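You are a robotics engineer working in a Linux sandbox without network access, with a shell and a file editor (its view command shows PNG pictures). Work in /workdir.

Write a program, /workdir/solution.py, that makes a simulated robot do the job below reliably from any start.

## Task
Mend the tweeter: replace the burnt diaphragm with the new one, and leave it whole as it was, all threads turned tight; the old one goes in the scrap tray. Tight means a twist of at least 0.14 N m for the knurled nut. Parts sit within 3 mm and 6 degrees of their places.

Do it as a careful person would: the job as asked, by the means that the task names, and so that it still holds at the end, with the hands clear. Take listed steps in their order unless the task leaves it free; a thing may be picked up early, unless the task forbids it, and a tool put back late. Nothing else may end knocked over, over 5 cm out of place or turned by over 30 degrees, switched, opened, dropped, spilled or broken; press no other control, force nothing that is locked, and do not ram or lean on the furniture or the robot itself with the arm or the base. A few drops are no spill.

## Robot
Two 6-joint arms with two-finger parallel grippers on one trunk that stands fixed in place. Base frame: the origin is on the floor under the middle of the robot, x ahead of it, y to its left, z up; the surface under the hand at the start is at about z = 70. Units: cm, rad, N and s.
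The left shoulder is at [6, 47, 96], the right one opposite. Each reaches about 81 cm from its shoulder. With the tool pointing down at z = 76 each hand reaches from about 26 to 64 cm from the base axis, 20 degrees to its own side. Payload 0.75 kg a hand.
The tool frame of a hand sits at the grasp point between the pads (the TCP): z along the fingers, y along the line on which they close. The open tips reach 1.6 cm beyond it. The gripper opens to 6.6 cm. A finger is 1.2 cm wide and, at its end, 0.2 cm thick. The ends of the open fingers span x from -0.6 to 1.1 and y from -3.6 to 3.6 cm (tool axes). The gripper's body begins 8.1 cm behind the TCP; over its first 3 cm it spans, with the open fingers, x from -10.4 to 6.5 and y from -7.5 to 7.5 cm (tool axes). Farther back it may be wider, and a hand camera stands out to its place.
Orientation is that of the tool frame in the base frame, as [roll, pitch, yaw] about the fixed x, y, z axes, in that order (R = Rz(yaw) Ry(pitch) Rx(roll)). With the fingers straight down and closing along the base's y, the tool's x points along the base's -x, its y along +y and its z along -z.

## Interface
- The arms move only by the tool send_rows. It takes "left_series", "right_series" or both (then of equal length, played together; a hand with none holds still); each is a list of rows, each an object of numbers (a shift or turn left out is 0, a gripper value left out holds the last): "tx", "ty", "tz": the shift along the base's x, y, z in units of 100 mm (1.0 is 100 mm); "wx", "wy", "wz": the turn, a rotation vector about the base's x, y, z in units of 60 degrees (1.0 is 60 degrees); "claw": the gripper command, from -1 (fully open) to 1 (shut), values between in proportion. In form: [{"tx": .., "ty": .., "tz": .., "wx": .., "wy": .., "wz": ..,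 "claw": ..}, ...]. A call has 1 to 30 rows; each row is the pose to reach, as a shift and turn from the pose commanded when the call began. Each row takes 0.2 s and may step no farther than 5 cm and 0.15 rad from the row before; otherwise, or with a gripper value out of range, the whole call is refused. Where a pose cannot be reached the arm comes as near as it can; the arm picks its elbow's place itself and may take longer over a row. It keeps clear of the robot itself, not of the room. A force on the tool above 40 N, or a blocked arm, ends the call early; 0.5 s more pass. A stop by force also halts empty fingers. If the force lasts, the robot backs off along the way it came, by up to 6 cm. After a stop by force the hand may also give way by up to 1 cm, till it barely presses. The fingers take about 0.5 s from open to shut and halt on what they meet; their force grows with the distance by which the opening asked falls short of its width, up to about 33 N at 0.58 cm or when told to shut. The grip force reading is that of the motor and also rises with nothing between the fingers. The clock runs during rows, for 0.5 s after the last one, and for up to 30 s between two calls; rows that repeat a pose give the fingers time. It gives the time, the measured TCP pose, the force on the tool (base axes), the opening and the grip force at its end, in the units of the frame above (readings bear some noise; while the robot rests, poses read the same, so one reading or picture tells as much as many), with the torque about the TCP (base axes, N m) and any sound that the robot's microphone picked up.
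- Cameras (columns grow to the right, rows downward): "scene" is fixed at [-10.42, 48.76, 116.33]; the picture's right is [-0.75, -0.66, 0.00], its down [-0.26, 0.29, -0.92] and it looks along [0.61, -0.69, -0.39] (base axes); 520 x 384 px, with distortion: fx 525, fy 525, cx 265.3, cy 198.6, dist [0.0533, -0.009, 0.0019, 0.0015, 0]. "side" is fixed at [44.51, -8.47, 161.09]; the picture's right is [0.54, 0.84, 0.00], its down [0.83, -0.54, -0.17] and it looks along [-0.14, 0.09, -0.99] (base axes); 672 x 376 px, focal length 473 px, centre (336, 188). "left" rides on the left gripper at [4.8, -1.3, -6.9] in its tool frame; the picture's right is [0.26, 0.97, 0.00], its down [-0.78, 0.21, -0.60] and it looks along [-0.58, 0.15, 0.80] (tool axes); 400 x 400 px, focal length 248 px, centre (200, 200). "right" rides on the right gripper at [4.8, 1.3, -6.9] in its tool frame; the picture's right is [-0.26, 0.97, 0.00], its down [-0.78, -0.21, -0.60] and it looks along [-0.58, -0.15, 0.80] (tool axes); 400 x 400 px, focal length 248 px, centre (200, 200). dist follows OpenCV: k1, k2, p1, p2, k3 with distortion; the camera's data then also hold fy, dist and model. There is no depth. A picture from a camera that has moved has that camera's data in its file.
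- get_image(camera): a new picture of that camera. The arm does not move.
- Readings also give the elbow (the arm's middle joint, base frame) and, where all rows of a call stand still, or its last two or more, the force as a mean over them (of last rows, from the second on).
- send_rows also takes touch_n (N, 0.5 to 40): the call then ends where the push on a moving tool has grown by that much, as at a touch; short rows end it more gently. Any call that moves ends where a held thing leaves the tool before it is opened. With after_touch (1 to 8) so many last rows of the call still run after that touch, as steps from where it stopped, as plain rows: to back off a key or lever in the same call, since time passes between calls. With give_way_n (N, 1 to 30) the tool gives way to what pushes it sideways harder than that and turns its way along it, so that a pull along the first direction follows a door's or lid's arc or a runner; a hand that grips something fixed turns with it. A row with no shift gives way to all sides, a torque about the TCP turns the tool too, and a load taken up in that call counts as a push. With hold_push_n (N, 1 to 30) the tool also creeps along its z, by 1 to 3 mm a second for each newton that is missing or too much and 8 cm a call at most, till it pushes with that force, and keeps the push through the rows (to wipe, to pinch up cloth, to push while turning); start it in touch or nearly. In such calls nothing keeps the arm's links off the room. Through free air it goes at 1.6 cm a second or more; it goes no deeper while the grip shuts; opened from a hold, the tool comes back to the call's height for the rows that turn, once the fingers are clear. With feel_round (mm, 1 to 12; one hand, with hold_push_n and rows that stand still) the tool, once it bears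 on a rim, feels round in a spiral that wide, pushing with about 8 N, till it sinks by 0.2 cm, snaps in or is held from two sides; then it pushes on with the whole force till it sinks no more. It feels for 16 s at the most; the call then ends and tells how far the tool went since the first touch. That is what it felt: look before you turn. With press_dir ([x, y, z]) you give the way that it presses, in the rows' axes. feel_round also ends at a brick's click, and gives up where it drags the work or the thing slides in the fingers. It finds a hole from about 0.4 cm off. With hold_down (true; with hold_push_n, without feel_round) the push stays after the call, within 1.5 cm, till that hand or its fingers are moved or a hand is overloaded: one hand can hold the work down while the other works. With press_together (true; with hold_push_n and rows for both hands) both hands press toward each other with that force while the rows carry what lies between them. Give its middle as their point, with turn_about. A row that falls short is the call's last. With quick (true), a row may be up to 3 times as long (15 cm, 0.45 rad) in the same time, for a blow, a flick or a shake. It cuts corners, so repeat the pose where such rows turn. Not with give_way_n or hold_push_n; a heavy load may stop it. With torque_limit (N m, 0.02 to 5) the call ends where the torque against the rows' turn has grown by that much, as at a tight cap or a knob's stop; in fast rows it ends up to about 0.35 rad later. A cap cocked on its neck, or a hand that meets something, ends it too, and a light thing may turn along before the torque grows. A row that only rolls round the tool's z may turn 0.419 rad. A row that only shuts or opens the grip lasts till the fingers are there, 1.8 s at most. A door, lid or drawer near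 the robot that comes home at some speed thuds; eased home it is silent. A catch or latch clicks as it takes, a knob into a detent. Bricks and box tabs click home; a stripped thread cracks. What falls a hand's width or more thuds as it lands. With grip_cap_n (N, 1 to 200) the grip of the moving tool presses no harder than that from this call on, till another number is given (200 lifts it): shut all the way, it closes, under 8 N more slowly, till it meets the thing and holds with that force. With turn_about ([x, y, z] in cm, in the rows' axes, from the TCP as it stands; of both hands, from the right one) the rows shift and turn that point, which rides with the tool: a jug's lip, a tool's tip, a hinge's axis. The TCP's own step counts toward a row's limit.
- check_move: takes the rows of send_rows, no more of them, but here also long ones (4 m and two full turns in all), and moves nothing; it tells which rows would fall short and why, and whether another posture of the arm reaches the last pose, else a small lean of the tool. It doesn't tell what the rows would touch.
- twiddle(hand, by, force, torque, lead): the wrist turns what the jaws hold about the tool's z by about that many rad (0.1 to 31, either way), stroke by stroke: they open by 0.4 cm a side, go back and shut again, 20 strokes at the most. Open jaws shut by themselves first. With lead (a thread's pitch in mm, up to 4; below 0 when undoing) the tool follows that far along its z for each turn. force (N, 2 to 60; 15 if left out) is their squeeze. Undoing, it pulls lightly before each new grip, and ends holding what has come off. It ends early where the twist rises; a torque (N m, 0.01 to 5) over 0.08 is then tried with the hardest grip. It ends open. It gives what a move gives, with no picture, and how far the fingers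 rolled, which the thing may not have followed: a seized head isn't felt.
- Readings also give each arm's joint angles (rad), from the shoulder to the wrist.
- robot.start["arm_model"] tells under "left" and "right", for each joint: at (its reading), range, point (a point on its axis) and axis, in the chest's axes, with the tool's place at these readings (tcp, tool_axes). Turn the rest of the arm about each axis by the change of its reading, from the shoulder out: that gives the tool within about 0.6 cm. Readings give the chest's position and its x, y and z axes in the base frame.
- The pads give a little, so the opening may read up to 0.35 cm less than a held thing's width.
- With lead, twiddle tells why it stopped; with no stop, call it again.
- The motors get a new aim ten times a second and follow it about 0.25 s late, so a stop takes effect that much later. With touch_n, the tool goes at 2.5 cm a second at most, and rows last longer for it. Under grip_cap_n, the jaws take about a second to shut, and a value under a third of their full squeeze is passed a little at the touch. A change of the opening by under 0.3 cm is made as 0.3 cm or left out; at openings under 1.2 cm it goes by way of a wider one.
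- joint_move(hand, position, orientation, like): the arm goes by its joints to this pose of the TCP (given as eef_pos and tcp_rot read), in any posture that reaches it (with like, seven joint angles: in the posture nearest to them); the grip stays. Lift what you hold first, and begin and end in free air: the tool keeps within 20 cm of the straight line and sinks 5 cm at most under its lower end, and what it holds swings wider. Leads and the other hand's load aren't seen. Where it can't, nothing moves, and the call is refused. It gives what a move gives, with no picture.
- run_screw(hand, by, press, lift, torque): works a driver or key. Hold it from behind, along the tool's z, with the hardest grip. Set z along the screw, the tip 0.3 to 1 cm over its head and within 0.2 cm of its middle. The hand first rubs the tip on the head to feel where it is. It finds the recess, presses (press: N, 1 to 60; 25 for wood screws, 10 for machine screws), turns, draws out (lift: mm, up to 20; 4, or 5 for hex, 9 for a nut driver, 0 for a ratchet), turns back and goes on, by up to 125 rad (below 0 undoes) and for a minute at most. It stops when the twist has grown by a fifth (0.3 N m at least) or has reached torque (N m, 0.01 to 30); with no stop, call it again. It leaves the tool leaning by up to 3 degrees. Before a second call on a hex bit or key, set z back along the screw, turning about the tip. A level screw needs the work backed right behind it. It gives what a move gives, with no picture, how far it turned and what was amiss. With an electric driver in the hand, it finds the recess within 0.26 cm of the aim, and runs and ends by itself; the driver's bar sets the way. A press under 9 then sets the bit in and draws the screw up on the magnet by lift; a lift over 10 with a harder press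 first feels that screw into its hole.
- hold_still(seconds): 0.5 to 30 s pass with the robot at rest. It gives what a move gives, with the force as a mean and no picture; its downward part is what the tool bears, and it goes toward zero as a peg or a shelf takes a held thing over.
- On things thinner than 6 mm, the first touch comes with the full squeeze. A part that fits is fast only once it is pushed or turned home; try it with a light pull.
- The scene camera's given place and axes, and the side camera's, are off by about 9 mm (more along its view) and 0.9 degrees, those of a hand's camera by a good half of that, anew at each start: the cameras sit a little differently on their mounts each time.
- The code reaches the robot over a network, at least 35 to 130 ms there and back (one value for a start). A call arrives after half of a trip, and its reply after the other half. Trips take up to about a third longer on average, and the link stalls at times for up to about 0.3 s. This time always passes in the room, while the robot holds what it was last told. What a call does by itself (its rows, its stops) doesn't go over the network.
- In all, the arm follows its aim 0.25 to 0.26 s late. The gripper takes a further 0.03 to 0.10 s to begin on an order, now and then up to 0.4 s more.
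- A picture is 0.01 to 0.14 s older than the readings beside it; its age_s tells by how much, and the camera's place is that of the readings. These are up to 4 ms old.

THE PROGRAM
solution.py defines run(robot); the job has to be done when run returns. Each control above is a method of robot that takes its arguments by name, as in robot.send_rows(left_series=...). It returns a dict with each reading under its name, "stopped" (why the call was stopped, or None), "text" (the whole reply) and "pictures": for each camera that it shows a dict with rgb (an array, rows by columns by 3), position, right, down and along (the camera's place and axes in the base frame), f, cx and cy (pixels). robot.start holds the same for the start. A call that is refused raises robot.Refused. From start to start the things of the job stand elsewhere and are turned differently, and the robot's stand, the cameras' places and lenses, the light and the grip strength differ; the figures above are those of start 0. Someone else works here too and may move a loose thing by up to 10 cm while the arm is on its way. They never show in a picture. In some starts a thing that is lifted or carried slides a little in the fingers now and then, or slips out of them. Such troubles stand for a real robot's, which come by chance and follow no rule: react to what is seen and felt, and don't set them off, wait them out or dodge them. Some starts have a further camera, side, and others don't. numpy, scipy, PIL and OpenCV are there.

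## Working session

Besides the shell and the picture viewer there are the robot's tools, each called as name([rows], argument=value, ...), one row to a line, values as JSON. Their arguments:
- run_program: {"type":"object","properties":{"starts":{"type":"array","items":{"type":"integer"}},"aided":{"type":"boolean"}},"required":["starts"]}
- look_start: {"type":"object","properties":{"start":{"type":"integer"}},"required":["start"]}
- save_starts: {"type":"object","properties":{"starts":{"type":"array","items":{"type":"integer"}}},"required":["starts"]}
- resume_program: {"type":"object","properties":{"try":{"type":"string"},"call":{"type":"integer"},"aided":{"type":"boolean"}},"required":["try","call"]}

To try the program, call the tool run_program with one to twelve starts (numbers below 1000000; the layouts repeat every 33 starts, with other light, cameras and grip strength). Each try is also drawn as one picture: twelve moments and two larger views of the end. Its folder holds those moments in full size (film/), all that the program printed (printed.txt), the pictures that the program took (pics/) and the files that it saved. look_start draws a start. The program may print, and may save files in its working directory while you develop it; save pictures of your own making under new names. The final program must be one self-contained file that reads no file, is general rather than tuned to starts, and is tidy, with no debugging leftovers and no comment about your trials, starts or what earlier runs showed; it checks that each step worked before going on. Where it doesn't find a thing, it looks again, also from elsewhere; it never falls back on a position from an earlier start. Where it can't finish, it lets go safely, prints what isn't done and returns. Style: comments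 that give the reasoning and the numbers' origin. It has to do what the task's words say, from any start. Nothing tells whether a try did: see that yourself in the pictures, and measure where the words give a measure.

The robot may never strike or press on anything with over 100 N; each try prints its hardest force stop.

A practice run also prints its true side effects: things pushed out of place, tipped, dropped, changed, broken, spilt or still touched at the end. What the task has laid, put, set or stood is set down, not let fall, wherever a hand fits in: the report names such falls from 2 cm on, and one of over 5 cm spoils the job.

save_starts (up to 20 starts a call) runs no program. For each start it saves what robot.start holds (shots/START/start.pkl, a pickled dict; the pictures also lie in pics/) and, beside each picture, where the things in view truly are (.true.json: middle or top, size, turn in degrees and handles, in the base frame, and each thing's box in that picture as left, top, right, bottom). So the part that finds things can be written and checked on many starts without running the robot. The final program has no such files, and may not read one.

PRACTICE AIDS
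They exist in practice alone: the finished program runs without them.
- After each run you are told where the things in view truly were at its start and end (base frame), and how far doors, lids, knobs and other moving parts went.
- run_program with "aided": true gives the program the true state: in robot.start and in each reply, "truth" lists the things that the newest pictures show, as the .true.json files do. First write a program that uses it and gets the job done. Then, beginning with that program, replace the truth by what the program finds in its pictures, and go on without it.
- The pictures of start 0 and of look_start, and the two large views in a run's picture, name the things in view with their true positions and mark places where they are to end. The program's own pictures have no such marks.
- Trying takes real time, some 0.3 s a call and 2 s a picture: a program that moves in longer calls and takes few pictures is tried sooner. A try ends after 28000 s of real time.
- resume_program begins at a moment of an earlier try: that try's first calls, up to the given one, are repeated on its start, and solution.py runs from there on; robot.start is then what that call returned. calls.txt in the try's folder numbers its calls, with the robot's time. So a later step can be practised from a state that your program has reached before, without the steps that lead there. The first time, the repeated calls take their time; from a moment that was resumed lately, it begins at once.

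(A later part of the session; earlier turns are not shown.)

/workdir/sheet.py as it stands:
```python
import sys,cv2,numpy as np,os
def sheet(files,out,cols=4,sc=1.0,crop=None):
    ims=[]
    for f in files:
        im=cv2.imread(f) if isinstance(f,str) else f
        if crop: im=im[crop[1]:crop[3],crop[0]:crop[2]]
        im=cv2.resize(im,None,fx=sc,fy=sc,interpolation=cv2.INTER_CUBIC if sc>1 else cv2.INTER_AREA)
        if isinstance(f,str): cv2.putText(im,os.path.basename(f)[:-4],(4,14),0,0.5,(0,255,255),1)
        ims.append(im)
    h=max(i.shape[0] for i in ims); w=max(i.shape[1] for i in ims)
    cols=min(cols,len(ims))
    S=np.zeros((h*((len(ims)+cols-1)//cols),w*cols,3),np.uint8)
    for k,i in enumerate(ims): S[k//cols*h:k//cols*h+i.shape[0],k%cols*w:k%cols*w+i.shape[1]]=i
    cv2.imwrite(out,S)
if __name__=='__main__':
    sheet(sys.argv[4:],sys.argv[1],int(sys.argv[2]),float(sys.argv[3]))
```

```bash
cd /workdir && grep -n "checkpoint" runs/035_start375/log.txt; awk '/checkpoint 1/{f=1} f{print; n++} n>110{exit}' runs/035_start375/log.txt | cut -c1-220
```

```text
2:=== checkpoint 0 at call 0 t=None
21:=== checkpoint 1 at call 28 t=40.2
63:=== checkpoint 2 at call 74 t=135.7
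=== checkpoint 1 at call 28 t=40.2
 #28 t=40.2 PLAN cover aside: right grasp yaw -90 lean 0 -> [ -8.5 -16.5   0. ] y180.0 t0.0 aside
 #28 t=40.2 PLAN right nut aside: right grasp yaw 60 lean 0 -> [-10.1  -7.5   0. ] y-0.0 t0.0 aside
   #30 t=48.0 reset moved [-0.87  0.39 -0.26] tool [-13.99 -27.99  26.23] w6.59 g0.0 F[-4.9, -2.7, -2.0] M[0.04, -0.13, 0.05] lag[ -4   0 -13   6   5   2]
   #32 t=50.8 pic 12 r magnet 1.00/52 innov mm [ 0.3 -0.1 -0.2] deg [ 0.1 -0.1  0. ]
   #34 t=53.3 settle True calls 1 miss mm [-0.2  0.3 -0.2] deg [ 0.1  0.  -0.1]
   #35 t=53.3 pic 13 r magnet 1.00/37 innov mm [-0.  -0.1  0. ] deg [-0.  0.  0.]
   #37 t=56.6 roll 2.836 tool [ 0.03 -2.98  7.86] w3.39 g0.0 F[-2.2, -2.6, -1.2] M[-0.03, -0.05, -0.02] lag[ -1 -26  -7   1  -3  14] nut [ 0.  -3.   5.6] y-0 t0
   #38 t=57.5 roll 2.841 tool [ 0.03 -2.96  7.87] w2.05 g32.8 F[-3.1, -3.5, 0.3] M[0.03, -0.17, 0.05] lag[  0 -26  -7  -1  -2   9] nut [ 0.  -3.   5.6] y-0 t0
   #39 t=61.1 roll -2.837 tool [ 0.05 -2.97  7.95] w2.05 g33.1 F[4.4, 5.9, 4.4] M[-0.26, 0.17, 0.02] lag[ -1 -24  -9   0  -1 -13] nut [ 0.  -3.   5.7] y-35 t0
   #40 t=64.9 roll 2.837 tool [ 0.17 -2.83  8.11] w3.34 g0.0 F[4.6, 6.2, 0.8] M[-0.1, 0.09, -0.01] lag[  0 -22  -6  -1   2  13] nut [ 0.  -3.   5.7] y-34 t0
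   #41 t=65.9 settle True calls 1 miss mm [-0.8 -0.4  2.2] deg [-0.  -0.2  0. ]
   #43 t=67.8 roll 2.850 tool [ 0.05 -2.88  7.72] w2.05 g32.8 F[0.9, 0.9, 0.1] M[-0.02, 0.01, 0.05] lag[ -2 -28 -10   1   0   0] nut [ 0.  -3.   5.7] y-35 t0
   #44 t=71.4 roll -2.836 tool [ 0.13 -2.93  7.79] w2.05 g33.2 F[2.7, 1.3, -0.5] M[-0.33, 0.11, -0.03] lag[  1 -29  -7  -1  -3 -14] nut [ 0.  -3.   5.7] y-70 t0
   #45 t=75.2 roll 2.837 tool [ 0.24 -2.87  7.86] w3.34 g0.1 F[2.7, 2.1, -0.7] M[-0.04, -0.05, -0.01] lag[  0 -28  -6   2   1  13] nut [ 0.  -3.   5.7] y-70 t0
   #46 t=76.2 settle True calls 1 miss mm [ 0.9 -0.5  1.2] deg [-0.1 -0.9  0.1]
   #48 t=78.2 roll 2.843 tool [-0.01 -2.98  7.88] w2.08 g32.9 F[-8.6, -8.9, -0.7] M[0.02, -0.27, 0.1] lag[  1 -28 -10   0   0   7] nut [ 0.  -3.   5.7] y-71 t0
   #49 t=81.7 roll -2.833 tool [ 0.04 -2.99  7.95] w2.08 g32.7 F[-2.8, -4.2, 0.2] M[-0.1, -0.06, 0.0] lag[  1 -28  -7   3  -4 -17] nut [ 0.  -3.   5.8] y-105 t0
   #50 t=85.5 roll 2.837 tool [ 0.08 -2.87  8.08] w3.38 g0.1 F[-1.4, -1.6, -0.3] M[-0.04, -0.02, 0.02] lag[  1 -28  -3   0  -3  13] nut [ 0.  -3.   5.8] y-105 t0
   #51 t=86.5 roll 2.845 tool [ 0.11 -2.89  8.07] w2.05 g32.8 F[5.2, 5.7, 1.0] M[-0.28, -0.01, 0.03] lag[  1 -28  -4   0  -2   5] nut [ 0.  -3.   5.8] y-105 t0
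   #52 t=90.3 roll -2.845 tool [ 0.19 -2.92  8.09] w2.05 g32.8 F[1.7, 1.3, 2.9] M[-0.03, -0.15, -0.03] lag[  2 -27  -4   4   0  -5] nut [ 0.  -3.   5.9] y-139 t0
   #53 t=94.0 roll 2.838 tool [ 0.11 -2.81  8.13] w3.34 g0.1 F[-0.9, -0.8, -0.1] M[0.03, -0.02, -0.02] lag[  1 -27  -4  -1   0  12] nut [ 0.  -3.   5.9] y-139 t0
   #54 t=95.0 roll 2.848 tool [ 0.12 -2.82  8.14] w2.05 g33.5 F[-3.2, -5.3, 0.3] M[0.15, -0.2, 0.02] lag[  1 -26  -4  -1   0   2] nut [ 0.  -3.   5.9] y-139 t0
   #55 t=98.6 roll -2.841 tool [ 0.23 -2.87  8.16] w2.05 g32.9 F[0.7, 0.6, 1.4] M[-0.2, -0.2, 0.02] lag[  2 -25  -7   2   4  -9] nut [ 0.  -3.   5.9] y-173 t0
   #56 t=102.4 roll 2.835 tool [ 0.14 -2.88  8.17] w3.34 g0.1 F[-2.6, -4.5, 0.0] M[0.11, -0.08, -0.02] lag[  2 -24  -7   0   1  15] nut [ 0.  -3.   5.9] y-172 t0
   #57 t=103.3 roll 2.845 tool [ 0.11 -2.87  8.18] w2.05 g32.7 F[-3.7, -5.4, 0.5] M[0.16, -0.2, 0.05] lag[  1 -24  -7  -1  -1   5] nut [ 0. -3.  6.] y-172 t0
   #58 t=107.0 roll -2.840 tool [ 0.17 -2.91  8.22] w2.05 g33.0 F[-0.3, 0.3, -0.4] M[-0.27, -0.01, -0.07] lag[  2 -24  -5   3  -2 -10] nut [ 0. -3.  6.] y153 t0
   #59 t=110.6 roll 2.838 tool [ 0.07 -2.86  8.18] w3.34 g0.1 F[-3.4, -5.4, -1.0] M[0.13, -0.06, 0.02] lag[  1 -24  -7  -1  -1  12] nut [ 0. -3.  6.] y153 t0
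   #60 t=111.6 roll 2.852 tool [ 0.07 -2.91  8.18] w2.08 g33.2 F[3.9, 2.8, 3.2] M[-0.18, 0.28, -0.03] lag[  1 -24  -8   1  -2  -2] nut [ 0. -3.  6.] y153 t0
   #61 t=115.2 roll -2.836 tool [ 0.12 -2.91  8.22] w2.08 g32.5 F[3.1, 4.6, 6.4] M[-0.26, 0.19, -0.06] lag[  1 -23  -7   3  -2 -14] nut [ 0.  -3.   6.1] y119 t2
   #62 t=116.2 push to [ 0.12 -2.91  8.72] tool [ 0.13 -2.88  8.65] w2.08 g33.0 F[-1.3, -1.7, -6.0] M[0.13, -0.08, 0.02] lag[  0 -57 -10   0  -3   3]
   #63 t=117.5 push to [ 0.13 -2.88  9.84] tool [ 0.3  -2.68 10.29] w2.08 g32.9 F[-1.2, -1.5, -3.1] M[0.1, -0.11, 0.02] lag[ -1 -50  -5   1  -3   1]
   #64 t=117.5 pic 14 r magnet 0.95/38 innov mm [-0.3 -0.7 -0.5] deg [-0.   0.1  0.4]
   #64 t=117.5 pic 14 right nut (in the hand) 0.97/34 [ 0.17 -2.75  8.07] y150.3 t0.5 d[ 0.06  0.05 -0.03]  true [ 0.2 -2.7  8.2] y119 t2
 #64 t=117.5 PLAN cover aside: right grasp yaw -90 lean 0 -> [ -8.5 -16.5   0. ] y180.0 t0.0 aside
 #64 t=117.5 PLAN right nut aside: right grasp yaw -150 lean 0 -> [-10.1  -7.5   0. ] y-0.0 t0.0 aside
   #67 t=128.0 pic 15 right nut (in the hand) 0.97/35 [-10.06  -7.52   3.67] y0.3 t0.2 d[0. 0. 0.]  true [-10.1  -7.5   3.7] y-31 t1
   #68 t=129.3 push to [-10.16  -7.58   4.84] tool [-10.17  -7.59   4.75] w2.08 g32.9 F[-3.0, -4.5, 2.4] M[-0.15, 0.14, 0.04] lag[ 0 -6 -8  5 -7 -1]
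   #69 t=130.5 push to [-10.16  -7.58   3.75] tool [-10.22  -7.56   3.73] w2.08 g33.1 F[-2.5, -3.0, 2.0] M[-0.18, 0.06, 0.01] lag[-1 -5 -8 -2 -8  0]
   #70 t=131.7 push to [-10.16  -7.58   2.67] tool [-10.17  -7.63   2.55] w2.08 g33.1 F[-3.0, -4.6, 2.2] M[-0.12, 0.11, -0.04] lag[-1 -7 -8  1 -7 -2]
   #71 t=133.1 push to [-10.16  -7.58   1.92] tool [-10.16  -7.57   2.16] w2.08 g33.1 F[-7.2, -10.2, 10.8] M[-0.08, 0.08, 0.07] lag[  0   0  -6   1 -16   2]
   #74 t=135.7 pic 16 right nut (aside) 0.98/51 [-10.1   -7.51  -0.04] y0.3 t0.4 d[ 0.01 -0.01 -0.04]  true [-10.1  -7.5   0. ] y-31 t0
=== checkpoint 2 at call 74 t=135.7
 #74 t=135.7 PLAN cover aside: right grasp yaw -90 lean 0 -> [ -8.5 -16.5   0. ] y180.0 t0.0 aside
 #74 t=135.7 PLAN left nut aside: left grasp yaw -30 lean 0 -> [-8.5 11.5  0. ] y-0.0 t0.0 aside
   #76 t=143.4 reset moved [ 0.93 -1.16 -0.23] tool [-14.03  31.49  26.13] w6.59 g0.1 F[-3.6, 3.0, -1.8] M[0.12, 0.11, -0.04] lag[  2  -1 -11   4  -9   5]
   #78 t=146.6 pic 17 l magnet 1.00/59 innov mm [ 3.5 -5.8  8.2] deg [-1.1 -0.9  0.1]
   #79 t=147.9 settle True calls 1 miss mm [1.8 0.6 1. ] deg [-0.1  0.   0.2]
   #96 t=165.1 settle False calls 16 miss mm [ 0.1  1.2 -3.9] deg [0.4 0.1 0.4]
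   #97 t=165.1 pic 18 l magnet not seen [(0.05, 55)]
   #113 t=180.8 settle False calls 16 miss mm [-0.3  1.6 -3.7] deg [0.5 0.2 0.4]
 #114 t=182.4 PLAN cover aside: right grasp yaw -90 lean 0 -> [ -8.5 -16.5   0. ] y180.0 t0.0 aside
 #114 t=182.4 PLAN left nut aside: left grasp yaw -30 lean 0 -> [-8.5 11.5  0. ] y-0.0 t0.0 aside
   #116 t=187.0 pic 19 l magnet not seen [(0.14, 59)]
   #133 t=204.2 settle False calls 16 miss mm [ 0.7 -0.1 -3.7] deg [-0.5 -0.4  0.4]
   #134 t=204.2 pic 20 l magnet not seen [(0.11, 54)]
   #150 t=220.0 settle False calls 16 miss mm [ 0.3  0.3 -3.8] deg [-0.5 -0.3  0.4]
   #152 t=223.1 roll 2.835 tool [0.24 2.89 8.07] w3.39 g0.0 F[-1.6, 1.5, 2.1] M[-0.05, 0.02, 0.01] lag[  2 -11  -1   2   5 -15] nut [0.05 3.   5.6 ] y-0 t0
   #158 t=229.0 settle True calls 6 miss mm [-1.1  0.8 -2.2] deg [-0.1 -1.1  0.4]
   #160 t=231.0 roll 2.848 tool [-0.09  2.68  8.09] w2.05 g33.2 F[-8.1, 6.9, 2.8] M[0.02, -0.17, 0.03] lag[ -4 -13   4  -3  -9  -2] nut [0.05 3.   5.6 ] y-0 t0
   #161 t=234.6 roll -2.837 tool [0.31 2.82 8.4 ] w2.05 g33.0 F[3.4, -4.4, 11.4] M[0.12, 0.04, -0.05] lag[  0 -13  13   3 -12  13] nut [0.05 3.   5.7 ] y-37 t0
   #162 t=238.7 roll 2.844 tool [0.37 2.99 8.06] w3.34 g0.1 F[0.0, 1.3, 3.0] M[-0.02, 0.01, 0.03] lag[  3 -13   2   1  -4  -6] nut [0.05 3.   5.7 ] y-53 t0
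   #164 t=240.6 settle True calls 2 miss mm [-0.5 -0.2 -1.8] deg [ 0.2  0.  -0.2]
   #167 t=243.4 settle True calls 2 miss mm [-1.   0.7 -1.6] deg [ 0.2  0.  -0.1]
   #169 t=245.3 roll 2.845 tool [-0.09  2.75  8.07] w2.03 g32.7 F[-0.3, -0.2, 4.6] M[0.17, 0.07, 0.05] lag[-4 -9 -7  0 -3 -5] nut [0.  3.  5.7] y-53 t0
   #170 t=248.9 roll -2.835 tool [0.18 2.91 8.1 ] w2.03 g32.8 F[2.0, -2.2, 9.6] M[-0.1, -0.13, -0.03] lag[  1  -7 -10   0   2  15] nut [0.  3.  5.7] y-88 t0
   #171 t=252.7 roll 2.838 tool [0.24 2.75 8.09] w3.34 g0.4 F[-2.5, 2.9, 1.2] M[-0.14, -0.14, 0.02] lag[  0 -12   0   0   2 -12] nut [0.  3.  5.7] y-87 t0
   #174 t=255.6 settle True calls 3 miss mm [-0.9 -0.3 -1.4] deg [-0.3 -0.2  0. ]
   #176 t=257.6 roll 2.845 tool [-0.15  2.78  8.09] w2.06 g32.9 F[6.1, -8.4, 7.9] M[-0.02, 0.11, 0.06] lag[ -4  -6 -14  -3   3  -5] nut [0.  3.  5.7] y-88 t0
   #177 t=261.2 roll -2.836 tool [0.15 2.97 8.19] w2.05 g32.8 F[-5.4, 6.6, 6.9] M[-0.11, -0.1, -0.06] lag[  1 -16   9   0 -13  14] nut [0.  3.  5.8] y-125 t0
   #178 t=265.4 roll 2.844 tool [0.38 3.07 8.09] w3.34 g0.0 F[-1.1, 3.6, 2.9] M[0.01, 0.0, 0.03] lag[  3 -17   9   4  -8  -6] nut [-0.1  3.   5.8] y-169 t0
   #179 t=266.3 settle True calls 1 miss mm [-0.7 -0.4 -0.6] deg [-0.1 -0.9 -0.2]
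   #181 t=268.3 roll 2.845 tool [-0.07  2.75  8.07] w2.06 g32.6 F[-2.8, 1.7, 4.1] M[-0.03, 0.08, -0.01] lag[ -4 -13   0  -2  -2  -5] nut [-0.1  3.   5.8] y-171 t0
   #182 t=271.9 roll -2.836 tool [0.2  2.86 8.14] w2.06 g33.1 F[-1.0, 1.4, 4.6] M[-0.07, -0.27, -0.01] lag[ -1 -17  11   1  -7  14] nut [-0.1  3.   5.9] y148 t0
   #183 t=275.7 roll 2.834 tool [0.42 3.06 8.07] w3.36 g0.0 F[-5.0, 7.7, 2.2] M[-0.11, -0.13, -0.01] lag[  4 -19  12   3  -7 -16] nut [0.  3.  5.9] y120 t0
   #185 t=277.8 settle True calls 2 miss mm [-0.9  0.3  0.3] deg [0.1 0.2 0.1]
   #187 t=279.8 roll 2.845 tool [-0.08  2.77  8.08] w2.05 g33.5 F[-9.1, 10.5, 1.0] M[-0.21, -0.22, -0.01] lag[ -3 -11  -2  -1  -4  -5] nut [0.  2.9 5.9] y119 t0
   #188 t=283.4 roll -2.836 tool [0.12 2.96 8.09] w2.05 g33.2 F[5.1, -4.7, 10.9] M[-0.09, -0.05, -0.03] lag[ 1 -9 -6  0 -2 14] nut [0.  3.  5.9] y83 t0
   #189 t=287.1 roll 2.830 tool [0.38 2.92 8.06] w3.36 g0.1 F[1.2, -0.5, 4.6] M[-0.17, -0.03, 0.06] lag[  3 -14   4   3   1 -20] nut [0.  3.  5.9] y83 t0
   #190 t=288.1 settle True calls 1 miss mm [-0.2 -0.2  0.8] deg [ 0.1 -0.2 -0.2]
   #192 t=290.1 roll 2.843 tool [-0.13  2.85  8.05] w2.03 g32.5 F[4.3, -5.8, 5.9] M[0.12, 0.13, 0.06] lag[ -3 -10  -6  -3   0  -7] nut [0.  3.  5.9] y82 t0
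   #193 t=293.7 roll -2.834 tool [0.09 3.01 8.07] w2.03 g33.5 F[-2.2, 2.4, 7.3] M[-0.08, -0.23, -0.06] lag[  0 -14   2   2  -6  16] nut [0. 3. 6.] y46 t0
   #194 t=297.6 roll 2.840 tool [0.   2.83 8.06] w3.34 g0.2 F[-1.2, 1.3, 1.4] M[-0.08, 0.02, 0.05] lag[ -2 -13   1   1  -1 -10] nut [0. 3. 6.] y47 t0
   #195 t=298.5 roll 2.843 tool [-0.04  2.78  8.07] w2.05 g33.0 F[-6.2, 6.5, 1.3] M[-0.09, -0.17, -0.01] lag[ -3 -15   5  -1  -4  -7] nut [0. 3. 6.] y46 t0
   #196 t=302.1 roll -2.835 tool [0.14 2.94 8.08] w2.05 g32.6 F[7.8, -8.8, 8.7] M[0.11, 0.0, -0.05] lag[  1 -10  -6   0   4  15] nut [0.  3.  6.1] y11 t0
   #197 t=303.1 push to [0.14 2.94 8.58] tool [0.2  2.88 8.56] w2.05 g32.9 F[-4.6, 4.4, -1.1] M[-0.12, -0.09, 0.02] lag[  1 -49  18   0 -17  -3]
   #198 t=304.5 push to [0.2  2.88 9.7 ] tool [0.09 2.96 8.52] w2.05 g33.0 F[1.2, -1.6, -5.5] M[-0.14, -0.12, 0.04] lag[  1 -61   2  -2   0   4]
   #199 t=304.5 pic 21 l magnet not seen [(0.43, 49), (0.73, 33)]
   #199 t=304.5 pic 21 left nut (in the hand) 0.68/34 0.90/31 0.53/34 0.49/43 0.42/45 0.94/31 [0.23 2.63 7.13] y144.2 t1.9 d[ 0.21 -0.51  0.61]  true [0.  3.1 6.5] y11 t0
 #199 t=304.5 PLAN cover aside: right grasp yaw -90 lean 0 -> [ -8.5 -16.5   0. ] y180.0 t0.0 aside
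 #199 t=304.5 PLAN left nut aside: left grasp yaw 114 lean 0 -> [-8.5 11.5  0. ] y-0.0 t0.0 aside
   #202 t=316.5 pic 22 left nut (in the hand) 0.97/31 [-9.01 11.93  2.54] y-0.1 t0.7 d[ 0.   -0.    0.01]  true [-5.05 14.98  2.1 ] y-156 t3
   #207 t=321.7 settle True calls 5 miss mm [0.  1.  2.8] deg [-0.3  0.3  0.6]
   #208 t=322.9 push to [-8.22 11.33  3.8 ] tool [-8.53 11.59  3.03] w2.05 g32.9 F[0.0, -0.6, 2.4] M[0.14, 0.08, 0.0] lag[-3 -3 -1  1 -1  0]
   #209 t=324.2 push to [-8.22 11.33  1.88] tool [-8.35 11.41  2.25] w2.05 g32.6 F[-9.1, 10.4, 22.0] M[-0.08, 0.33, -0.09] lag[ -1  19 -11  -4 -18   3]
   #210 t=325.8 push to [-8.22 11.33  1.13] tool [-8.11 11.19  2.23] w2.05 g33.1 F[-12.2, 14.8, 28.4] M[0.09, 0.13, 0.06] lag[ -1  33  -8  -2 -23  -1]
   #211 t=325.8 pic 23 left nut (in the hand) 0.90/31 [-8.41 11.35  0.88] y0.3 t0.3 d[-0.03  0.    0.03]  true [-4.91 14.28  0.4 ] y-155 t2
Something lies where the left nut was to go.
 #212 t=327.5 PLAN cover aside: right grasp yaw -90 lean 0 -> [ -8.5 -16.5   0. ] y180.0 t0.0 aside
 #212 t=327.5 PLAN left nut aside: left grasp yaw -30 lean 0 -> [-9.3  1.5  0. ] y-0.0 t0.0 aside
   #214 t=333.6 pic 24 left nut (in the hand) 0.90/31 [-9.45  1.84  2.74] y0.3 t2.0 d[-0.    0.01 -0.  ]  true [-9.3   5.81  2.2 ] y-155 t3
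   #215 t=334.9 settle True calls 1 miss mm [ 0.  -0.2 -0.7] deg [-0.1 -0.2  0.1]
   #216 t=336.1 push to [-9.02  1.33  4.13] tool [-9.04  1.55  3.6 ] w2.05 g33.1 F[1.5, -1.6, 2.2] M[0.14, 0.15, 0.02] lag[ 1 -6 -2 -2  0  5]
   #217 t=337.3 push to [-9.02  1.33  2.6 ] tool [-9.11  1.45  2.4 ] w2.05 g32.9 F[-5.2, 9.7, 6.1] M[0.09, 0.13, -0.03] lag[  0  -1 -12   3  -6   0]
   #218 t=338.3 push to [-9.02  1.33  1.86] tool [-9.01  1.29  2.4 ] w2.05 g32.6 F[-7.5, 10.4, 12.0] M[0.01, 0.21, -0.03] lag[  0  12 -13  -6 -11   0]
   #219 t=340.1 push to [-9.02  1.33  1.11] tool [-8.91  1.16  2.4 ] w2.05 g33.5 F[-12.0, 19.8, 23.2] M[-0.14, 0.11, -0.11] lag[  0  23  -8  -1 -23   5]
   #220 t=340.1 pic 25 left nut (in the hand) 0.94/31 [-9.19  1.31  1.03] y-0.2 t0.5 d[-0.   -0.01  0.  ]  true [-9.3   5.27  0.4 ] y-156 t1
Something lies where the left nut was to go.
 #221 t=341.8 PLAN cover aside: right grasp yaw -90 lean 0 -> [ -8.5 -16.5   0. ] y180.0 t0.0 aside
 #221 t=341.8 PLAN left nut aside: left grasp yaw -30 lean 0 -> [-10.9  20.5   0. ] y-0.0 t0.0 aside
   #223 t=348.5 pic 26 left nut (in the hand) 0.94/31 [-10.96  20.6    3.37] y-0.3 t0.4 d[ 0.03 -0.01 -0.03]  true [-3.78 23.75  3.1 ] y-156 t2
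```

```bash
cd /workdir && sed -n 1,21p runs/035_start375/log.txt | cut -c1-220; ls runs/035_start375 runs/035_start375/pics | head -60; cat show.py
```

```text
mode none
=== checkpoint 0 at call 0 t=None
   #1 t=1.6 reset moved [-2.8  16.37 -6.06] tool [29.95 29.88 96.45] w6.59 g0.1 F[4.8, -4.1, 1.2] M[0.06, 0.16, 0.02] lag[ -5 -26   1   1  -1  -4]
   #2 t=3.1 reset moved [ -1.76 -14.17  -7.32] tool [ 29.98 -29.91  96.46] w6.59 g0.1 F[4.6, 3.5, 1.2] M[-0.15, 0.07, -0.01] lag[ -2 -29   4  -1  -6  -1]
   #4 t=5.3 pic 0 r magnet 1.00/45 innov mm [9.6 5.3 3.5] deg [ 0.6  4.5 -3.2]
   #6 t=7.9 pic 1 r magnet 1.00/63 innov mm [ 2.3 -2.  -0.5] deg [0.2 0.1 0.1]
   #8 t=10.1 pic 2 r magnet 1.00/69 innov mm [ 0.  -0.4  0.4] deg [ 0.2 -0.2  0.1]
   #10 t=13.2 pic 3 r magnet 1.00/61 innov mm [0.2 0.2 0. ] deg [ 0.1 -0.1  0. ]
   #12 t=17.6 pic 4 r magnet 1.00/50 innov mm [-0.1  0.1  0.1] deg [0.1 0.  0. ]
   #14 t=20.1 pic 5 r magnet 1.00/64 innov mm [ 0.5 -0.5 -0.1] deg [-0.1  0.1 -0. ]
   #14 t=20.1 pic 5 scrap tray (aside) 0.03/37 0.16/49 0.21/47 0.16/56 NOT SEEN at [-6. 12.  0.] y-0.0 t0.0  true [ 1. 15. -0.] y-0 t0
   #14 t=20.1 pic 5 new diaphragm (aside) 0.88/84 [ -2.43 -10.62  -0.06] y43.2 t0.1 d[ 0.07 -0.12 -0.06]  true [ -2.5  -10.6   -0.05] y43 t0
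   #16 t=23.5 reset moved [-0.07  0.19  0.03] tool [29.88 30.06 96.48] w6.59 g0.0 F[1.2, -1.8, -0.9] M[0.01, -0.01, 0.02] lag[ -1 -19  -6   1   1  -3]
   #18 t=25.7 pic 6 l magnet 1.00/53 innov mm [-17.3  21.5   0.8] deg [-4.5 -1.1  0.9]
   #20 t=28.6 pic 7 l magnet 1.00/62 innov mm [ 2.4  0.2 -1.4] deg [-0.1  0.2  0.3]
   #22 t=30.5 pic 8 l magnet 1.00/51 innov mm [-1.2  1.6 -0. ] deg [-0.3  0.2  0. ]
   #24 t=33.5 pic 9 l magnet 1.00/81 innov mm [-0.7  0.9  0.6] deg [ 0.1 -0.2 -0. ]
   #26 t=37.9 pic 10 l magnet 1.00/47 innov mm [-0.3  0.1  0. ] deg [-0.  0. -0.]
   #28 t=40.2 pic 11 l magnet 1.00/64 innov mm [ 0.5  0.4 -0.4] deg [0.1 0.  0. ]
   #28 t=40.2 pic 11 scrap tray (aside) 1.00/88 [ 0.99 14.99 -0.04] y0.2 t0.3 d[ 0.24 -0.01 -0.04]  true [ 1. 15. -0.] y-0 t0
=== checkpoint 1 at call 28 t=40.2
runs/035_start375:
calls.txt
dev.pkl
film
film.png
log.txt
pics
printed.txt
solution.py

runs/035_start375/pics:
000_left.json
000_left.png
000_right.json
000_right.png
000_scene.json
000_scene.png
000_side.json
000_side.png
005_right.json
005_right.png
007_right.json
007_right.png
009_right.json
009_right.png
012_right.json
012_right.png
014_right.json
014_right.png
017_right.json
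017_right.png
022_left.json
022_left.png
024_left.json
024_left.png
026_left.json
026_left.png
029_left.json
029_left.png
031_left.json
031_left.png
034_left.json
034_left.png
039_right.json
039_right.png
043_right.json
043_right.png
081_right.json
081_right.png
085_right.json
085_right.png
093_right.json
093_right.png
098_left.json
098_left.png
119_left.json
119_left.png
140_left.json
140_left.png
160_left.json
import sys,pickle,cv2,numpy as np
from sheet import sheet
# show.py run cols scale ids... [-c x0,y0,x1,y1] [-n]
a=sys.argv[1:]; crop=None; plain='-n' in a
if plain: a.remove('-n')
if '-c' in a: i=a.index('-c'); crop=list(map(int,a[i+1].split(','))); del a[i:i+2]
import glob
D=pickle.load(open(glob.glob('runs/'+a[0]+'*/dev.pkl')[0],'rb')); sc=float(a[2]); ims=[]
for i in map(int,a[3:]):
    p=D['pics'][i]; im=cv2.resize(p['rgb'][:,:,::-1],None,fx=sc,fy=sc,interpolation=cv2.INTER_CUBIC)
    last={f['name']:f for f in p['fits']}
    for k,f in enumerate(last.values()):
        if not plain:
            for u,v in f['px']: cv2.circle(im,(int((u+.5)*sc),int((v+.5)*sc)),1,[(0,255,0),(255,255,0),(255,0,255),(255,0,0)][k%4],-1)
    if crop: im=np.ascontiguousarray(im[int(crop[1]*sc):int(crop[3]*sc),int(crop[0]*sc):int(crop[2]*sc)])
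    cv2.putText(im,f"{i%len(D['pics'])} {p['side'][0]} t={p['t']} "+' '.join(f"{n[:3]}{f['share']:.2f}" for n,f in last.items()),(4,14),0,.5,(0,255,255),1); ims.append(im)
sheet(ims,'v/a.png',int(a[1]))
```

```bash
cd /workdir && export OMP_NUM_THREADS=1 OPENBLAS_NUM_THREADS=1 && python3 show.py 035_start375 3 1.3 9 10 11 17 18 19 && cat src/c_vision.py | head -220
```

```text
# ---------------------------------------------------------------- fitting shapes to pictures

GAMMA = 2.2


class Picture:
    """A hand camera's picture, with the means to fit edge models to it."""

    def __init__(self, data):
        self.rgb = np.asarray(data["rgb"])
        self.smooth = cv2.GaussianBlur(self.rgb.astype(np.float32), (0, 0), 0.6)
        # A lens blurs light, not levels: only in linear light does an edge stay in its place.
        self.light = cv2.GaussianBlur((self.rgb.astype(np.float32) / 255) ** GAMMA, (0, 0), 0.6)
        self.size = np.array(self.rgb.shape[1::-1])
        self.f = float(data["f"])
        self.centre = np.array([data["cx"], data["cy"]]) - 0.5   # as an index of pixels
        self.camera = None                                        # its pose in the room
        self.magnet = None                                        # the magnet's fit, if it is shown

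    def project(self, points):
        """Pixels of points that are given in the camera's frame."""
        return self.centre + self.f * points[..., :2] / np.maximum(points[..., 2:], 0.3)

    def mask(self, solids):
        """Where these convex solids (camera frame) lie in the picture, with a margin."""
        mask = np.zeros(self.rgb.shape[:2], np.uint8)
        for solid in solids:
            if solid[:, 2].max() > 0.3:
                hull = cv2.convexHull(np.clip(self.project(solid), -3000, 3000).astype(np.int32))
                cv2.fillConvexPoly(mask, hull, 1)
        return cv2.dilate(mask, np.ones((5, 5), np.uint8)) > 0

    def shows(self, pixels, hidden):
        inside = ((pixels > 3) & (pixels < self.size - 4)).all(axis=-1)
        at = np.clip(np.round(pixels), 0, self.size - 1).astype(int)
        return inside if hidden is None else inside & ~hidden[at[..., 1], at[..., 0]]

    def trace(self, model, T, hidden):
        """The visible edge points of a thing at T (camera frame): pixels, outward normals,
        colour changes and how each moves along its normal with a twist of the thing."""
        table = model(inv(T)[:3, 3])
        points = apply(T, table[:, :3])
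        pixels = self.project(points)
        seen = self.shows(pixels, hidden) & (points[:, 2] > 1.0)
        table, points, pixels = table[seen], points[seen], pixels[seen]
        along = self.project(points + 1e-3 * table[:, 3:6] @ T[:3, :3].T) - pixels
        outward = self.project(points + 1e-3 * table[:, 6:9] @ T[:3, :3].T) - pixels
        normals = np.c_[along[:, 1], -along[:, 0]]
        normals /= np.linalg.norm(normals, axis=1)[:, None] + 1e-12
        normals *= np.where((normals * outward).sum(axis=1) < 0, -1, 1)[:, None]
        slope = np.c_[normals, -(normals * points[:, :2]).sum(axis=1) / points[:, 2]]
        slope = (slope * self.f / points[:, 2:]) @ T[:3, :3]
        return pixels, normals, table[:, 9:], np.c_[np.cross(table[:, :3], slope), slope]

    def nearest_edges(self, pixels, normals, changes, reach):
        """How far along each normal the likeliest edge lies, and its strength."""
        steps = np.arange(-reach - 1, reach + 1.01, 0.5)
        across = np.c_[-normals[:, 1], normals[:, 0]]
        light = 0
        for side in (-1, 0, 1):
            at = (pixels + side * across)[:, None] + steps[None, :, None] * normals[:, None]
            light = light + cv2.remap(self.light, at.astype(np.float32), None, cv2.INTER_LINEAR,
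                                      borderMode=cv2.BORDER_REPLICATE) / 3
        levels = 255 * light ** (1 / GAMMA)
        change = (levels[:, 2:] - levels[:, :-2])[:, 1:-1]
        slope = np.linalg.norm(light[:, 2:] - light[:, :-2], axis=2)
        steps = steps[2:-2]
        peaks = ((slope[:, 1:-1] >= slope[:, :-2]) & (slope[:, 1:-1] > slope[:, 2:])
                 & ((change * changes[:, None]).sum(axis=2) >= 0))
        strength = np.where(peaks, np.linalg.norm(change, axis=2), 0)
        rows, best = np.arange(len(pixels)), (strength * np.exp(-0.5 * (steps / (0.7 * reach)) ** 2)).argmax(axis=1)
        a, b, c = (slope[rows, best + k] for k in (0, 1, 2))
        offsets = steps[best] + 0.25 * np.clip((a - c) / np.minimum(a - 2 * b + c, -1e-9), -2, 2)
        return offsets, strength[rows, best]

    def fit(self, model, prior, covariance, hidden=None, start=None, reaches=(6, 4, 3, 2, 2), least=5):
        """Fits a thing's pose (camera frame) to the edges, held by what is known already.
        An edge has at least so many levels a pixel; the grain stays under 5."""
        T = prior if start is None else start
        weight = np.linalg.inv(covariance)
        fit = Fit(T, covariance, 0.0, 0)
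        for reach in reaches:
            pixels, normals, changes, J = self.trace(model, T, hidden)
            if len(pixels) < 8:
                return Fit(T, covariance, 0.0, 0)
            offsets, strength = self.nearest_edges(pixels, normals, changes, reach)
            found = strength > least
            known, step, scale = untwist(inv(prior) @ T), np.zeros(6), reach / 4
            for _ in range(5):
                # Cauchy weights; neighbours err alike, so a point counts as 0.5 px at best.
                w = found / (1 + ((offsets - J @ step) / scale) ** 2) / scale ** 2
                information = J.T @ (J * w[:, None]) + weight
                step = np.linalg.solve(information, J.T @ (w * offsets) - weight @ known)
            T = T @ twist(step)
            good = found & (np.abs(offsets - J @ step) < 0.8)
            fit = Fit(T, np.linalg.inv(information), float(good.mean()), len(good))
        return fit

    def search(self, model, starts, hidden, span):
        """Slides the model's edges over the picture from each start, by up to span pixels,
        and gives the pose that meets most edges."""
        blurred = cv2.GaussianBlur(self.smooth, (0, 0), 1.5)
        gx, gy = (cv2.Sobel(blurred, -1, *order) / 8 for order in ((1, 0), (0, 1)))
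        if hidden is not None:
            gx[hidden], gy[hidden] = 0, 0
        grid = np.arange(-span, span + 1, 2)
        shifts = np.stack(np.meshgrid(grid, grid), axis=-1).reshape(-1, 1, 2)
        best = (-np.inf, starts[0], np.zeros(2))
        for T in starts:
            pixels, normals, changes, _ = self.trace(model, T, None)
            if len(pixels) < 8:
                continue
            at = (pixels[None] + shifts).astype(np.float32)
            slope = (cv2.remap(gx, at, None, cv2.INTER_NEAREST) * normals[:, :1]
                     + cv2.remap(gy, at, None, cv2.INTER_NEAREST) * normals[:, 1:])
            signed = np.einsum("spc,pc->sp", slope, changes)
            meets = np.where(changes.any(axis=1), signed, np.abs(slope).sum(axis=2) - 3)
            score = np.clip(meets, -12, 12).mean(axis=1)
            if score.max() > best[0]:
                best = (score.max(), T, shifts[score.argmax(), 0])
        _, T, shift = best
        return shifted(T, np.r_[shift * T[2, 3] / self.f, 0])


def ramp(value, low, high):
    return np.clip((value - low) / (high - low), 0, 1)


# How much a colour looks like each thing's. Red, blue and light are logarithms of R/G, B/G
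# and G, less those of the board's wood, which takes out the camera's cast and exposure.
def like_red(red, blue, light):
    return ramp(red, 0.1, 0.35)


def like_yellow(red, blue, light):
    return ramp(-blue, 0.2, 0.6)


def like_brass(red, blue, light):
    return np.maximum(ramp(-blue, 0.12, 0.45), ramp(light, 0.25, 0.5))   # its face may glare


def like_black(red, blue, light):
    return ramp(blue - red, 0.1, 0.35) * ramp(-light, 0.15, 0.45)


def like_brown(red, blue, light):
    return ramp(red + 0.4 * np.maximum(blue, 0) - 0.12 * light, 0.1, 0.17) * ramp(-red, -0.45, -0.3)


def like_grey(red, blue, light):
    return ramp(blue - red, 0.05, 0.2)


def like_white(red, blue, light):
    return like_grey(red, blue, light) * ramp(light, -0.4, -0.1)


def like_hole(red, blue, light):
    """Darker than what is round it. It is small but tells much, so it counts several times."""
    return 3.5 * ramp(cv2.GaussianBlur(light, (0, 0), 5) - light, 0.15, 0.45)


def like_tweeter(red, blue, light):
    """Dark amid warm wood; the leaflet's drawings of it are dark amid cooler paper."""
    return (ramp(-light, 0.2, 0.7) - 2 * ramp(red - blue, -0.3, 0.3)) / 2


def log_colours(rgb):
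    r, g, b = np.log(rgb + 8).transpose(2, 0, 1)
    return np.array([r - g, b - g, g])


class TopView:
    """A picture laid onto a level plane, to search it for things by colour and outline."""

    STEP = 0.25

    def __init__(self, picture, hidden, xs, ys, z):
        self.grid = np.stack(np.meshgrid(np.arange(*xs, self.STEP), np.arange(*ys, self.STEP), [z],
                                         indexing="ij"), axis=-1)[:, :, 0]
        points = apply(inv(picture.camera), self.grid)
        pixels = picture.project(points)
        self.seen = picture.shows(pixels, hidden) & (points[..., 2] > 1)
        self.colours = log_colours(cv2.remap(picture.smooth, pixels.astype(np.float32), None, cv2.INTER_LINEAR))

    def spots(self, half, corner, likeness, ground, count=3):
        """The likeliest places (x, y, yaw) of a rounded rectangle that stands out from its
        surroundings. ground marks where most of the view is wood."""
        ground = self.seen & ground
        if ground.sum() < 400:
            return []
        like = likeness(*(self.colours - np.median(self.colours[:, ground], axis=1)[:, None, None]))
        like, seen = (like * self.seen).astype(np.float32), self.seen.astype(np.float32)
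        reach = int((np.hypot(*half) + 2) / self.STEP)
        offsets = np.stack(np.meshgrid(*[np.arange(-reach, reach + 1) * self.STEP] * 2, indexing="ij"), axis=-1)
        yaws = [0.0] if half[0] == half[1] else np.arange(15) * np.pi / 15
        scores = []
        for yaw in yaws:
            beyond = outside(offsets @ turn(UP * yaw)[:2, :2], half, corner)
            (inner, shown), (outer, around) = (
                [cv2.filter2D(field, -1, (zone / zone.sum()).astype(np.float32), borderType=cv2.BORDER_CONSTANT)
                 for field in (like, seen)] for zone in (beyond < 0, (beyond > 0.4) & (beyond < 1.9)))
            # What is partly hidden counts for less.
            scores.append((inner / np.maximum(shown, 0.2) - outer / np.maximum(around, 0.2)) * ramp(shown, 0.2, 0.9))
        scores, found = np.array(scores), []
        while len(found) < count and scores.max() > 0.2:
            k, i, j = np.unravel_index(scores.argmax(), scores.shape)
            found.append((*self.grid[i, j, :2], yaws[k]))
            scores[:, np.linalg.norm(self.grid - self.grid[i, j], axis=2) < half[1] + 1] = 0
        return found


class Sight:
    """What each pixel of a picture says for (1) or against (-1) each colour of a thing. Where
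    known things lie, before it or behind it, a pixel counts for a third."""

    def __init__(self, picture, hidden, known, colours):
        self.picture = picture
        board = TopView(picture, hidden | known, (BOARD_FRONT, LEAFLET_FOOT), (-BOARD_SIDE, BOARD_SIDE), 0.0)
```

View /workdir/v/a.png

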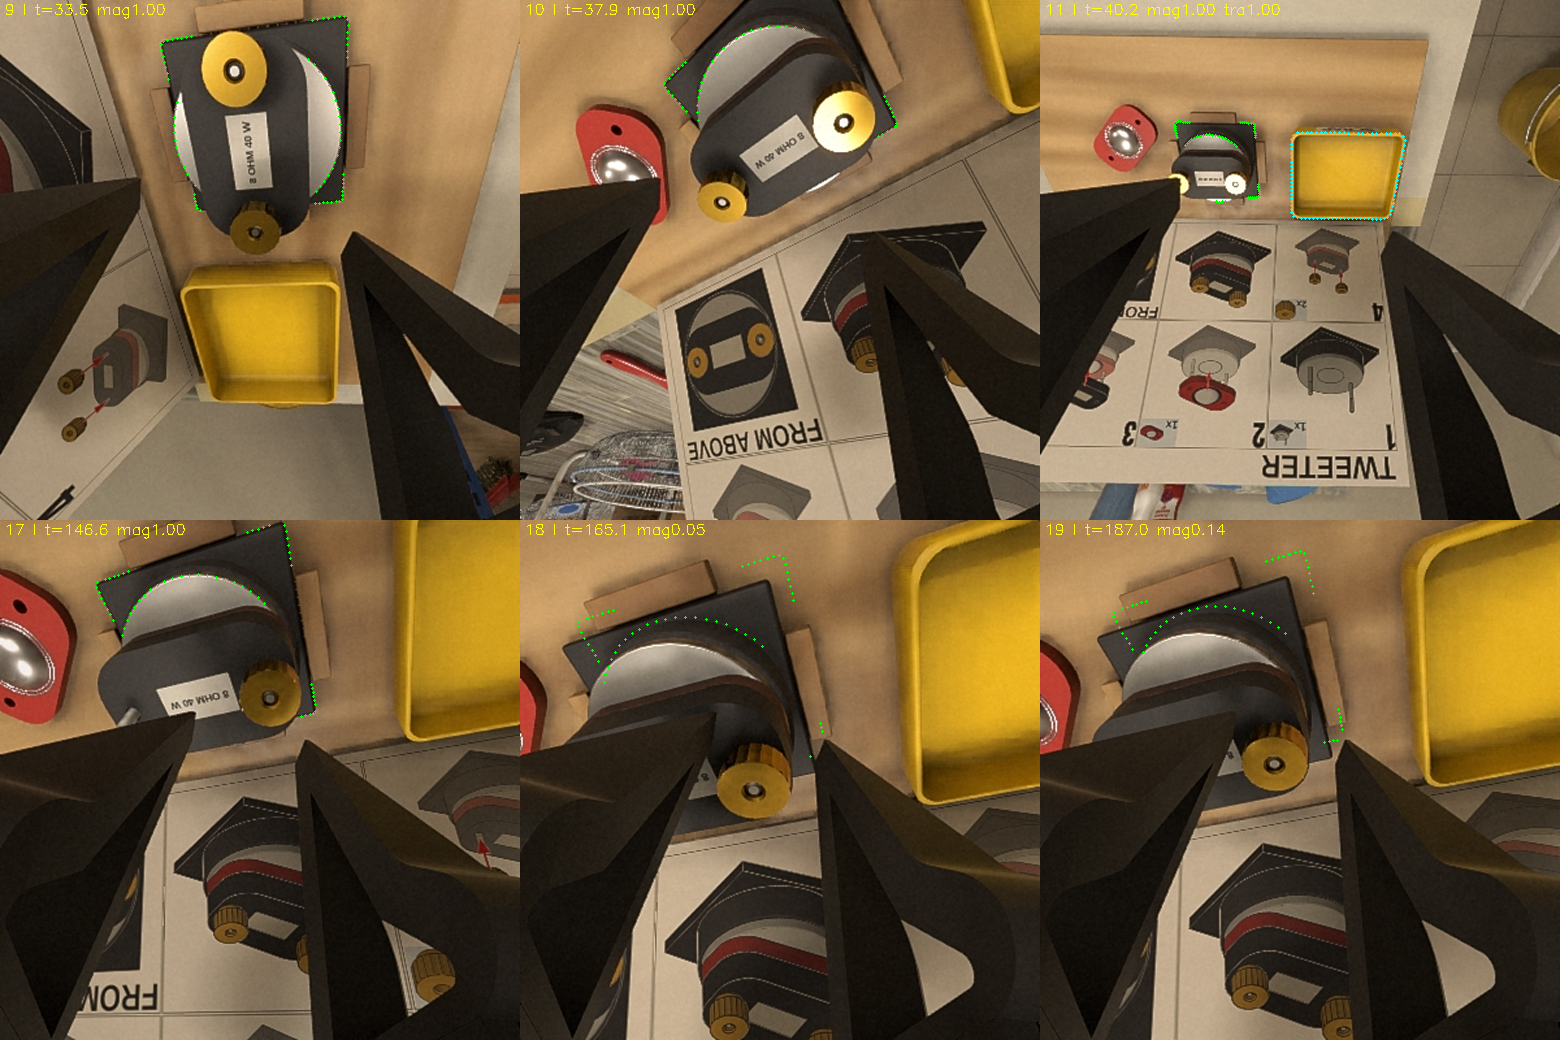

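```bash
cd /workdir && sed -n 92,104p runs/035_start375/calls.txt | cut -c1-700; cat runs/035_start375/pics/098_left.json; echo; cat runs/035_start375/pics/140_left.json; cat src/dev.py | head -120
```

```text
92 161.1 s send_rows
93 162.1 s send_rows
94 163.1 s send_rows
95 164.1 s send_rows
96 165.1 s send_rows
97 165.1 s get_image
98 166.1 s send_rows
99 167.1 s send_rows
100 168.1 s send_rows
101 169.1 s send_rows
102 170.1 s send_rows
103 171.0 s send_rows
104 172.0 s send_rows
{"position": [39.45, 2.91, 88.05], "right": [0.2835, 0.9585, 0.0294], "down": [0.7658, -0.2447, 0.5947], "along": [0.5772, -0.146, -0.8035], "f": 247.7, "cx": 200.0, "cy": 200.0, "age_s": 0.05}
{"position": [39.11, 3.57, 86.78], "right": [0.2923, 0.9549, 0.0517], "down": [0.7819, -0.2697, 0.5621], "along": [0.5508, -0.1239, -0.8255], "f": 247.7, "cx": 200.0, "cy": 200.0, "age_s": 0.042}
# ---- development wrapper
import pickle, time, os, base64, copy, traceback
np.set_printoptions(precision=2,suppress=True,linewidth=200)
DEV=dict(pics=[],calls=[],n=0,truth={},checkpoints={})
import builtins
LOG=open('log.txt','w') if __name__!='__main__' else None
def print(*a):
    builtins.print(*a,file=LOG,flush=True)
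    if not str(a[0]).startswith((' ','#','=','fingers')): builtins.print(*a)
class Proxy:
    def __init__(s,r): s.r=r; s.start=r.start; s.note(r.start); s.Refused=r.Refused
    def note(s,o):
        seen={}
        for t in o.get('truth') or []:
            if 'centre' in t: seen.setdefault(t['name'],[]).append(t)
        DEV['truth'].update(seen); DEV['time']=o.get('time') or DEV.get('time'); DEV['fresh']=set(seen)
    def __getattr__(s,name):
        f=getattr(s.r,name)
        def g(**k):
            o=f(**k); DEV['n']+=1; s.note(o)
            if name!='get_image':
                if o.get('stopped'): print(f'   #{DEV["n"]} t={o["time"]} STOPPED',o['stopped'][:150])
                snd=[l for l in o['text'].split('\n') if 'sound' in l.lower() or 'hear' in l.lower() or 'microph' in l.lower()]
                if snd: print(f'   #{DEV["n"]} t={o["time"]} SOUND',snd)
            return o
        return g
def true_pose(thing,near=None):
    T=DEV['truth']; n={'cover':'black back cover'}.get(thing.name,'knurled nut' if 'nut' in thing.name else thing.name)
    if n not in T or 'driver magnet' not in T: return None
    m=T['driver magnet'][0]; M=flat(*m['centre'][:2],71.2,np.radians(m['yaw']+90))
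    c=[(inv(M)@flat(*t['centre'][:2],t['centre'][2]-t['size'][2]/2,np.radians(t['yaw']+90)),t['tilt']) for t in T[n]]
    return min(c,key=lambda x:np.linalg.norm((x[0]-near)[:3,3])) if near is not None else c[0]
def fmt(T): return f"{T[:3,3]} y{np.degrees(yaw_of(T)):.1f} t{np.degrees(tilt_of(T)):.1f}"
def versus(thing,T):
    t=true_pose(thing,T)
    return '' if t is None else f" true {t[0][:3,3]} y{np.degrees(yaw_of(t[0])):.0f} t{t[1]}"
def rd(A):
    r=A.reply; s=A.side
    return f"tool {A.tool()[:3,3]} w{A.width} g{r[s+'_grip_force']} F{r[s+'_wrist_force']} M{r[s+'_wrist_torque']} lag{np.round(1000*(A.aim-A.q)).astype(int)}"
def near_nut(A):
    t=true_pose(DEV['job'].room.nuts[0],A.tool())
    return '' if t is None else f"nut {t[0][:3,3]} y{np.degrees(yaw_of(t[0])):.0f} t{t[1]}"+('' if 'knurled nut' in DEV['fresh'] else ' stale')
def hd(): return f"#{DEV['n']} t={DEV['time']}"
def patch(cls,name):
    def deco(f):
        old=getattr(cls,name,None); setattr(cls,name,lambda s,*a,**k:f(old,s,*a,**k))
    return deco
@patch(Arm,'picture')
def _(old,s):
    p=old(s); p.fits=[]; p.id=len(DEV['pics'])
    DEV['pics'].append(dict(rgb=p.rgb,side=s.side,q=s.q.copy(),state=s.state.copy(),cov=s.covariance.copy(),width=s.width,camera=p.camera.copy(),mount=s.mount(),fits=p.fits,t=s.reply['time'],call=DEV['n'],truth=copy.deepcopy(DEV['truth']),
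        things=[(t.name,t.place,None if t.pose is None else t.pose.copy()) for t in DEV['job'].room.things],f=p.f,centre=p.centre))
    return p
@patch(Picture,'fit')
def _(old,s,model,prior,cov,hidden=None,*a,**k):
    f=old(s,model,prior,cov,hidden,*a,**k)
    if hasattr(s,'fits'): s.fits.append(dict(name=getattr(model,'__name__','?'),T=f.pose,prior=prior,cov=cov,share=f.share,count=f.count,px=s.trace(model,f.pose,hidden)[0].astype(np.float32)))
    return f
@patch(Arm,'play')
def _(old,s,aims,claw=None,**k):
    r=old(s,aims,claw,**k)
    DEV['calls'].append(dict(side=s.side,t=s.reply['time'],q=s.q.copy(),aim=s.aim.copy(),tool=s.tool(),width=s.width,n=len(aims),learned=s.learned.copy(),call=DEV['n']))
    return r
@patch(Arm,'roll')
def _(old,s,*a,**k):
    r=old(s,*a,**k); print(f'   {hd()} roll {s.rolled():.3f}',rd(s),near_nut(s)); return r
@patch(Arm,'reset_command')
def _(old,s,*a,**k):
    b=s.tool(); r=old(s,*a,**k); print(f'   {hd()} reset moved {(s.tool()-b)[:3,3]}',rd(s)); return r
@patch(Arm,'sink')
def _(old,s,*a,**k):
    r=old(s,*a,**k); print(f'   {hd()} sink {a[0]:.2f}',rd(s)); return r
@patch(Arm,'move')
def _(old,s,*a,**k):
    r=old(s,*a,**k)
    if not k.get('free',True): print(f'   {hd()} push to {a[-1][:3,3]}',rd(s))
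    return r
@patch(Arm,'rest')
def _(old,s,w=None,**k):
    r=old(s,w,**k)
    if w==0: print(f'   {hd()} shut',rd(s))
    return r
@patch(Arm,'see_magnet')
def _(old,s,picture,solids):
    c=s.camera(); f=old(s,picture,solids)
    if f is None:
        if picture.fits: print(f'   {hd()} pic {picture.id} {s.side[0]} magnet not seen',[(round(x["share"],2),x['count']) for x in picture.fits if x['name']=='magnet_edges'])
    else:
        d=picture.camera@inv(c); DEV['pics'][picture.id]['camera']=picture.camera.copy()
        print(f'   {hd()} pic {picture.id} {s.side[0]} magnet {f.share:.2f}/{f.count} innov mm',np.round(10*(apply(d,s.tool()[:3,3])-s.tool()[:3,3]),1),'deg',np.round(np.degrees(turn_vector(d[:3,:3])),1))
    return f
@patch(Arm,'settle')
def _(old,s,goal,point=(0,0,TIP),*a,**k):
    n=DEV['n']; r=old(s,goal,point,*a,**k); point=np.array(point,float); m=s.miss(s.within_reach(goal,apply(goal,point)),point,k.get('landing'))
    if DEV['n']>n: print(f'   {hd()} settle {r} calls {DEV["n"]-n} miss mm',np.round(10*m[3:],1),'deg',np.round(np.degrees(m[:3]),1))
    return r
@patch(Job,'measure')
def _(old,s,arm,picture,thing,expected,*a,**k):
    n=len(picture.fits); T=old(s,arm,picture,thing,expected,*a,**k)
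    print(f'   {hd()} pic {picture.id} {thing.name} ({thing.place})',' '.join(f"{x['share']:.2f}/{x['count']}" for x in picture.fits[n:]),'NOT SEEN at '+fmt(expected) if T is None else fmt(T)+f' d{(T-expected)[:3,3]}',versus(thing,expected))
    return T
@patch(Room,'plan')
def _(old,s,arms,thing,place):
    r=old(s,arms,thing,place); print(f' {hd()} PLAN {thing.name} {place}: {r[0].side} grasp yaw {np.degrees(yaw_of(thing.pose@thing.kind.grasps[r[1]])):.0f} lean {180-np.degrees(tilt_of(thing.kind.grasps[r[1]])):.0f} -> {fmt(r[2])} {r[3]}'); return r
def checkpoint(job,k):
    rb=job.arms[0].robot
    for a in job.arms: a.robot=None; a.reply={x:y for x,y in a.reply.items() if x!='pictures'}
    def plain(o): return {x:y for x,y in o.__dict__.items() if x not in('chain','kind','arm')}
    DEV['checkpoints'][k]=copy.deepcopy(dict(k=k,n=DEV['n'],truth=DEV['truth'],arms=[plain(a) for a in job.arms],things=[plain(t) for t in job.room.things],working=job.working and job.arms.index(job.working),
        extra={x:y for x,y in job.__dict__.items() if x not in('robot','arms','room','working')},start={x:y for x,y in rb.start.items() if x!='pictures'}))
    for a in job.arms: a.robot=rb
    print(f'=== checkpoint {k} at call {DEV["n"]} t={DEV["time"]}')
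def restore(robot):
    c=pickle.loads(base64.b64decode(RESUME)); now=robot.start; robot.start=c['start']; job=Job(robot); DEV['n']=c['n']; DEV['truth']={**c['truth'],**DEV['truth']}
    for a,d in zip(job.arms,c['arms']): a.__dict__.update(d); a.robot=robot
    for a in job.arms if c.get('reread') else ():
        a.command=a.chain.forward(a.aim); a.read(now)
    for t,d in zip(job.room.things,c['things']): t.__dict__.update(d)
    job.__dict__.update(c['extra']); job.working=None if c['working'] is None else job.arms[c['working']]
```

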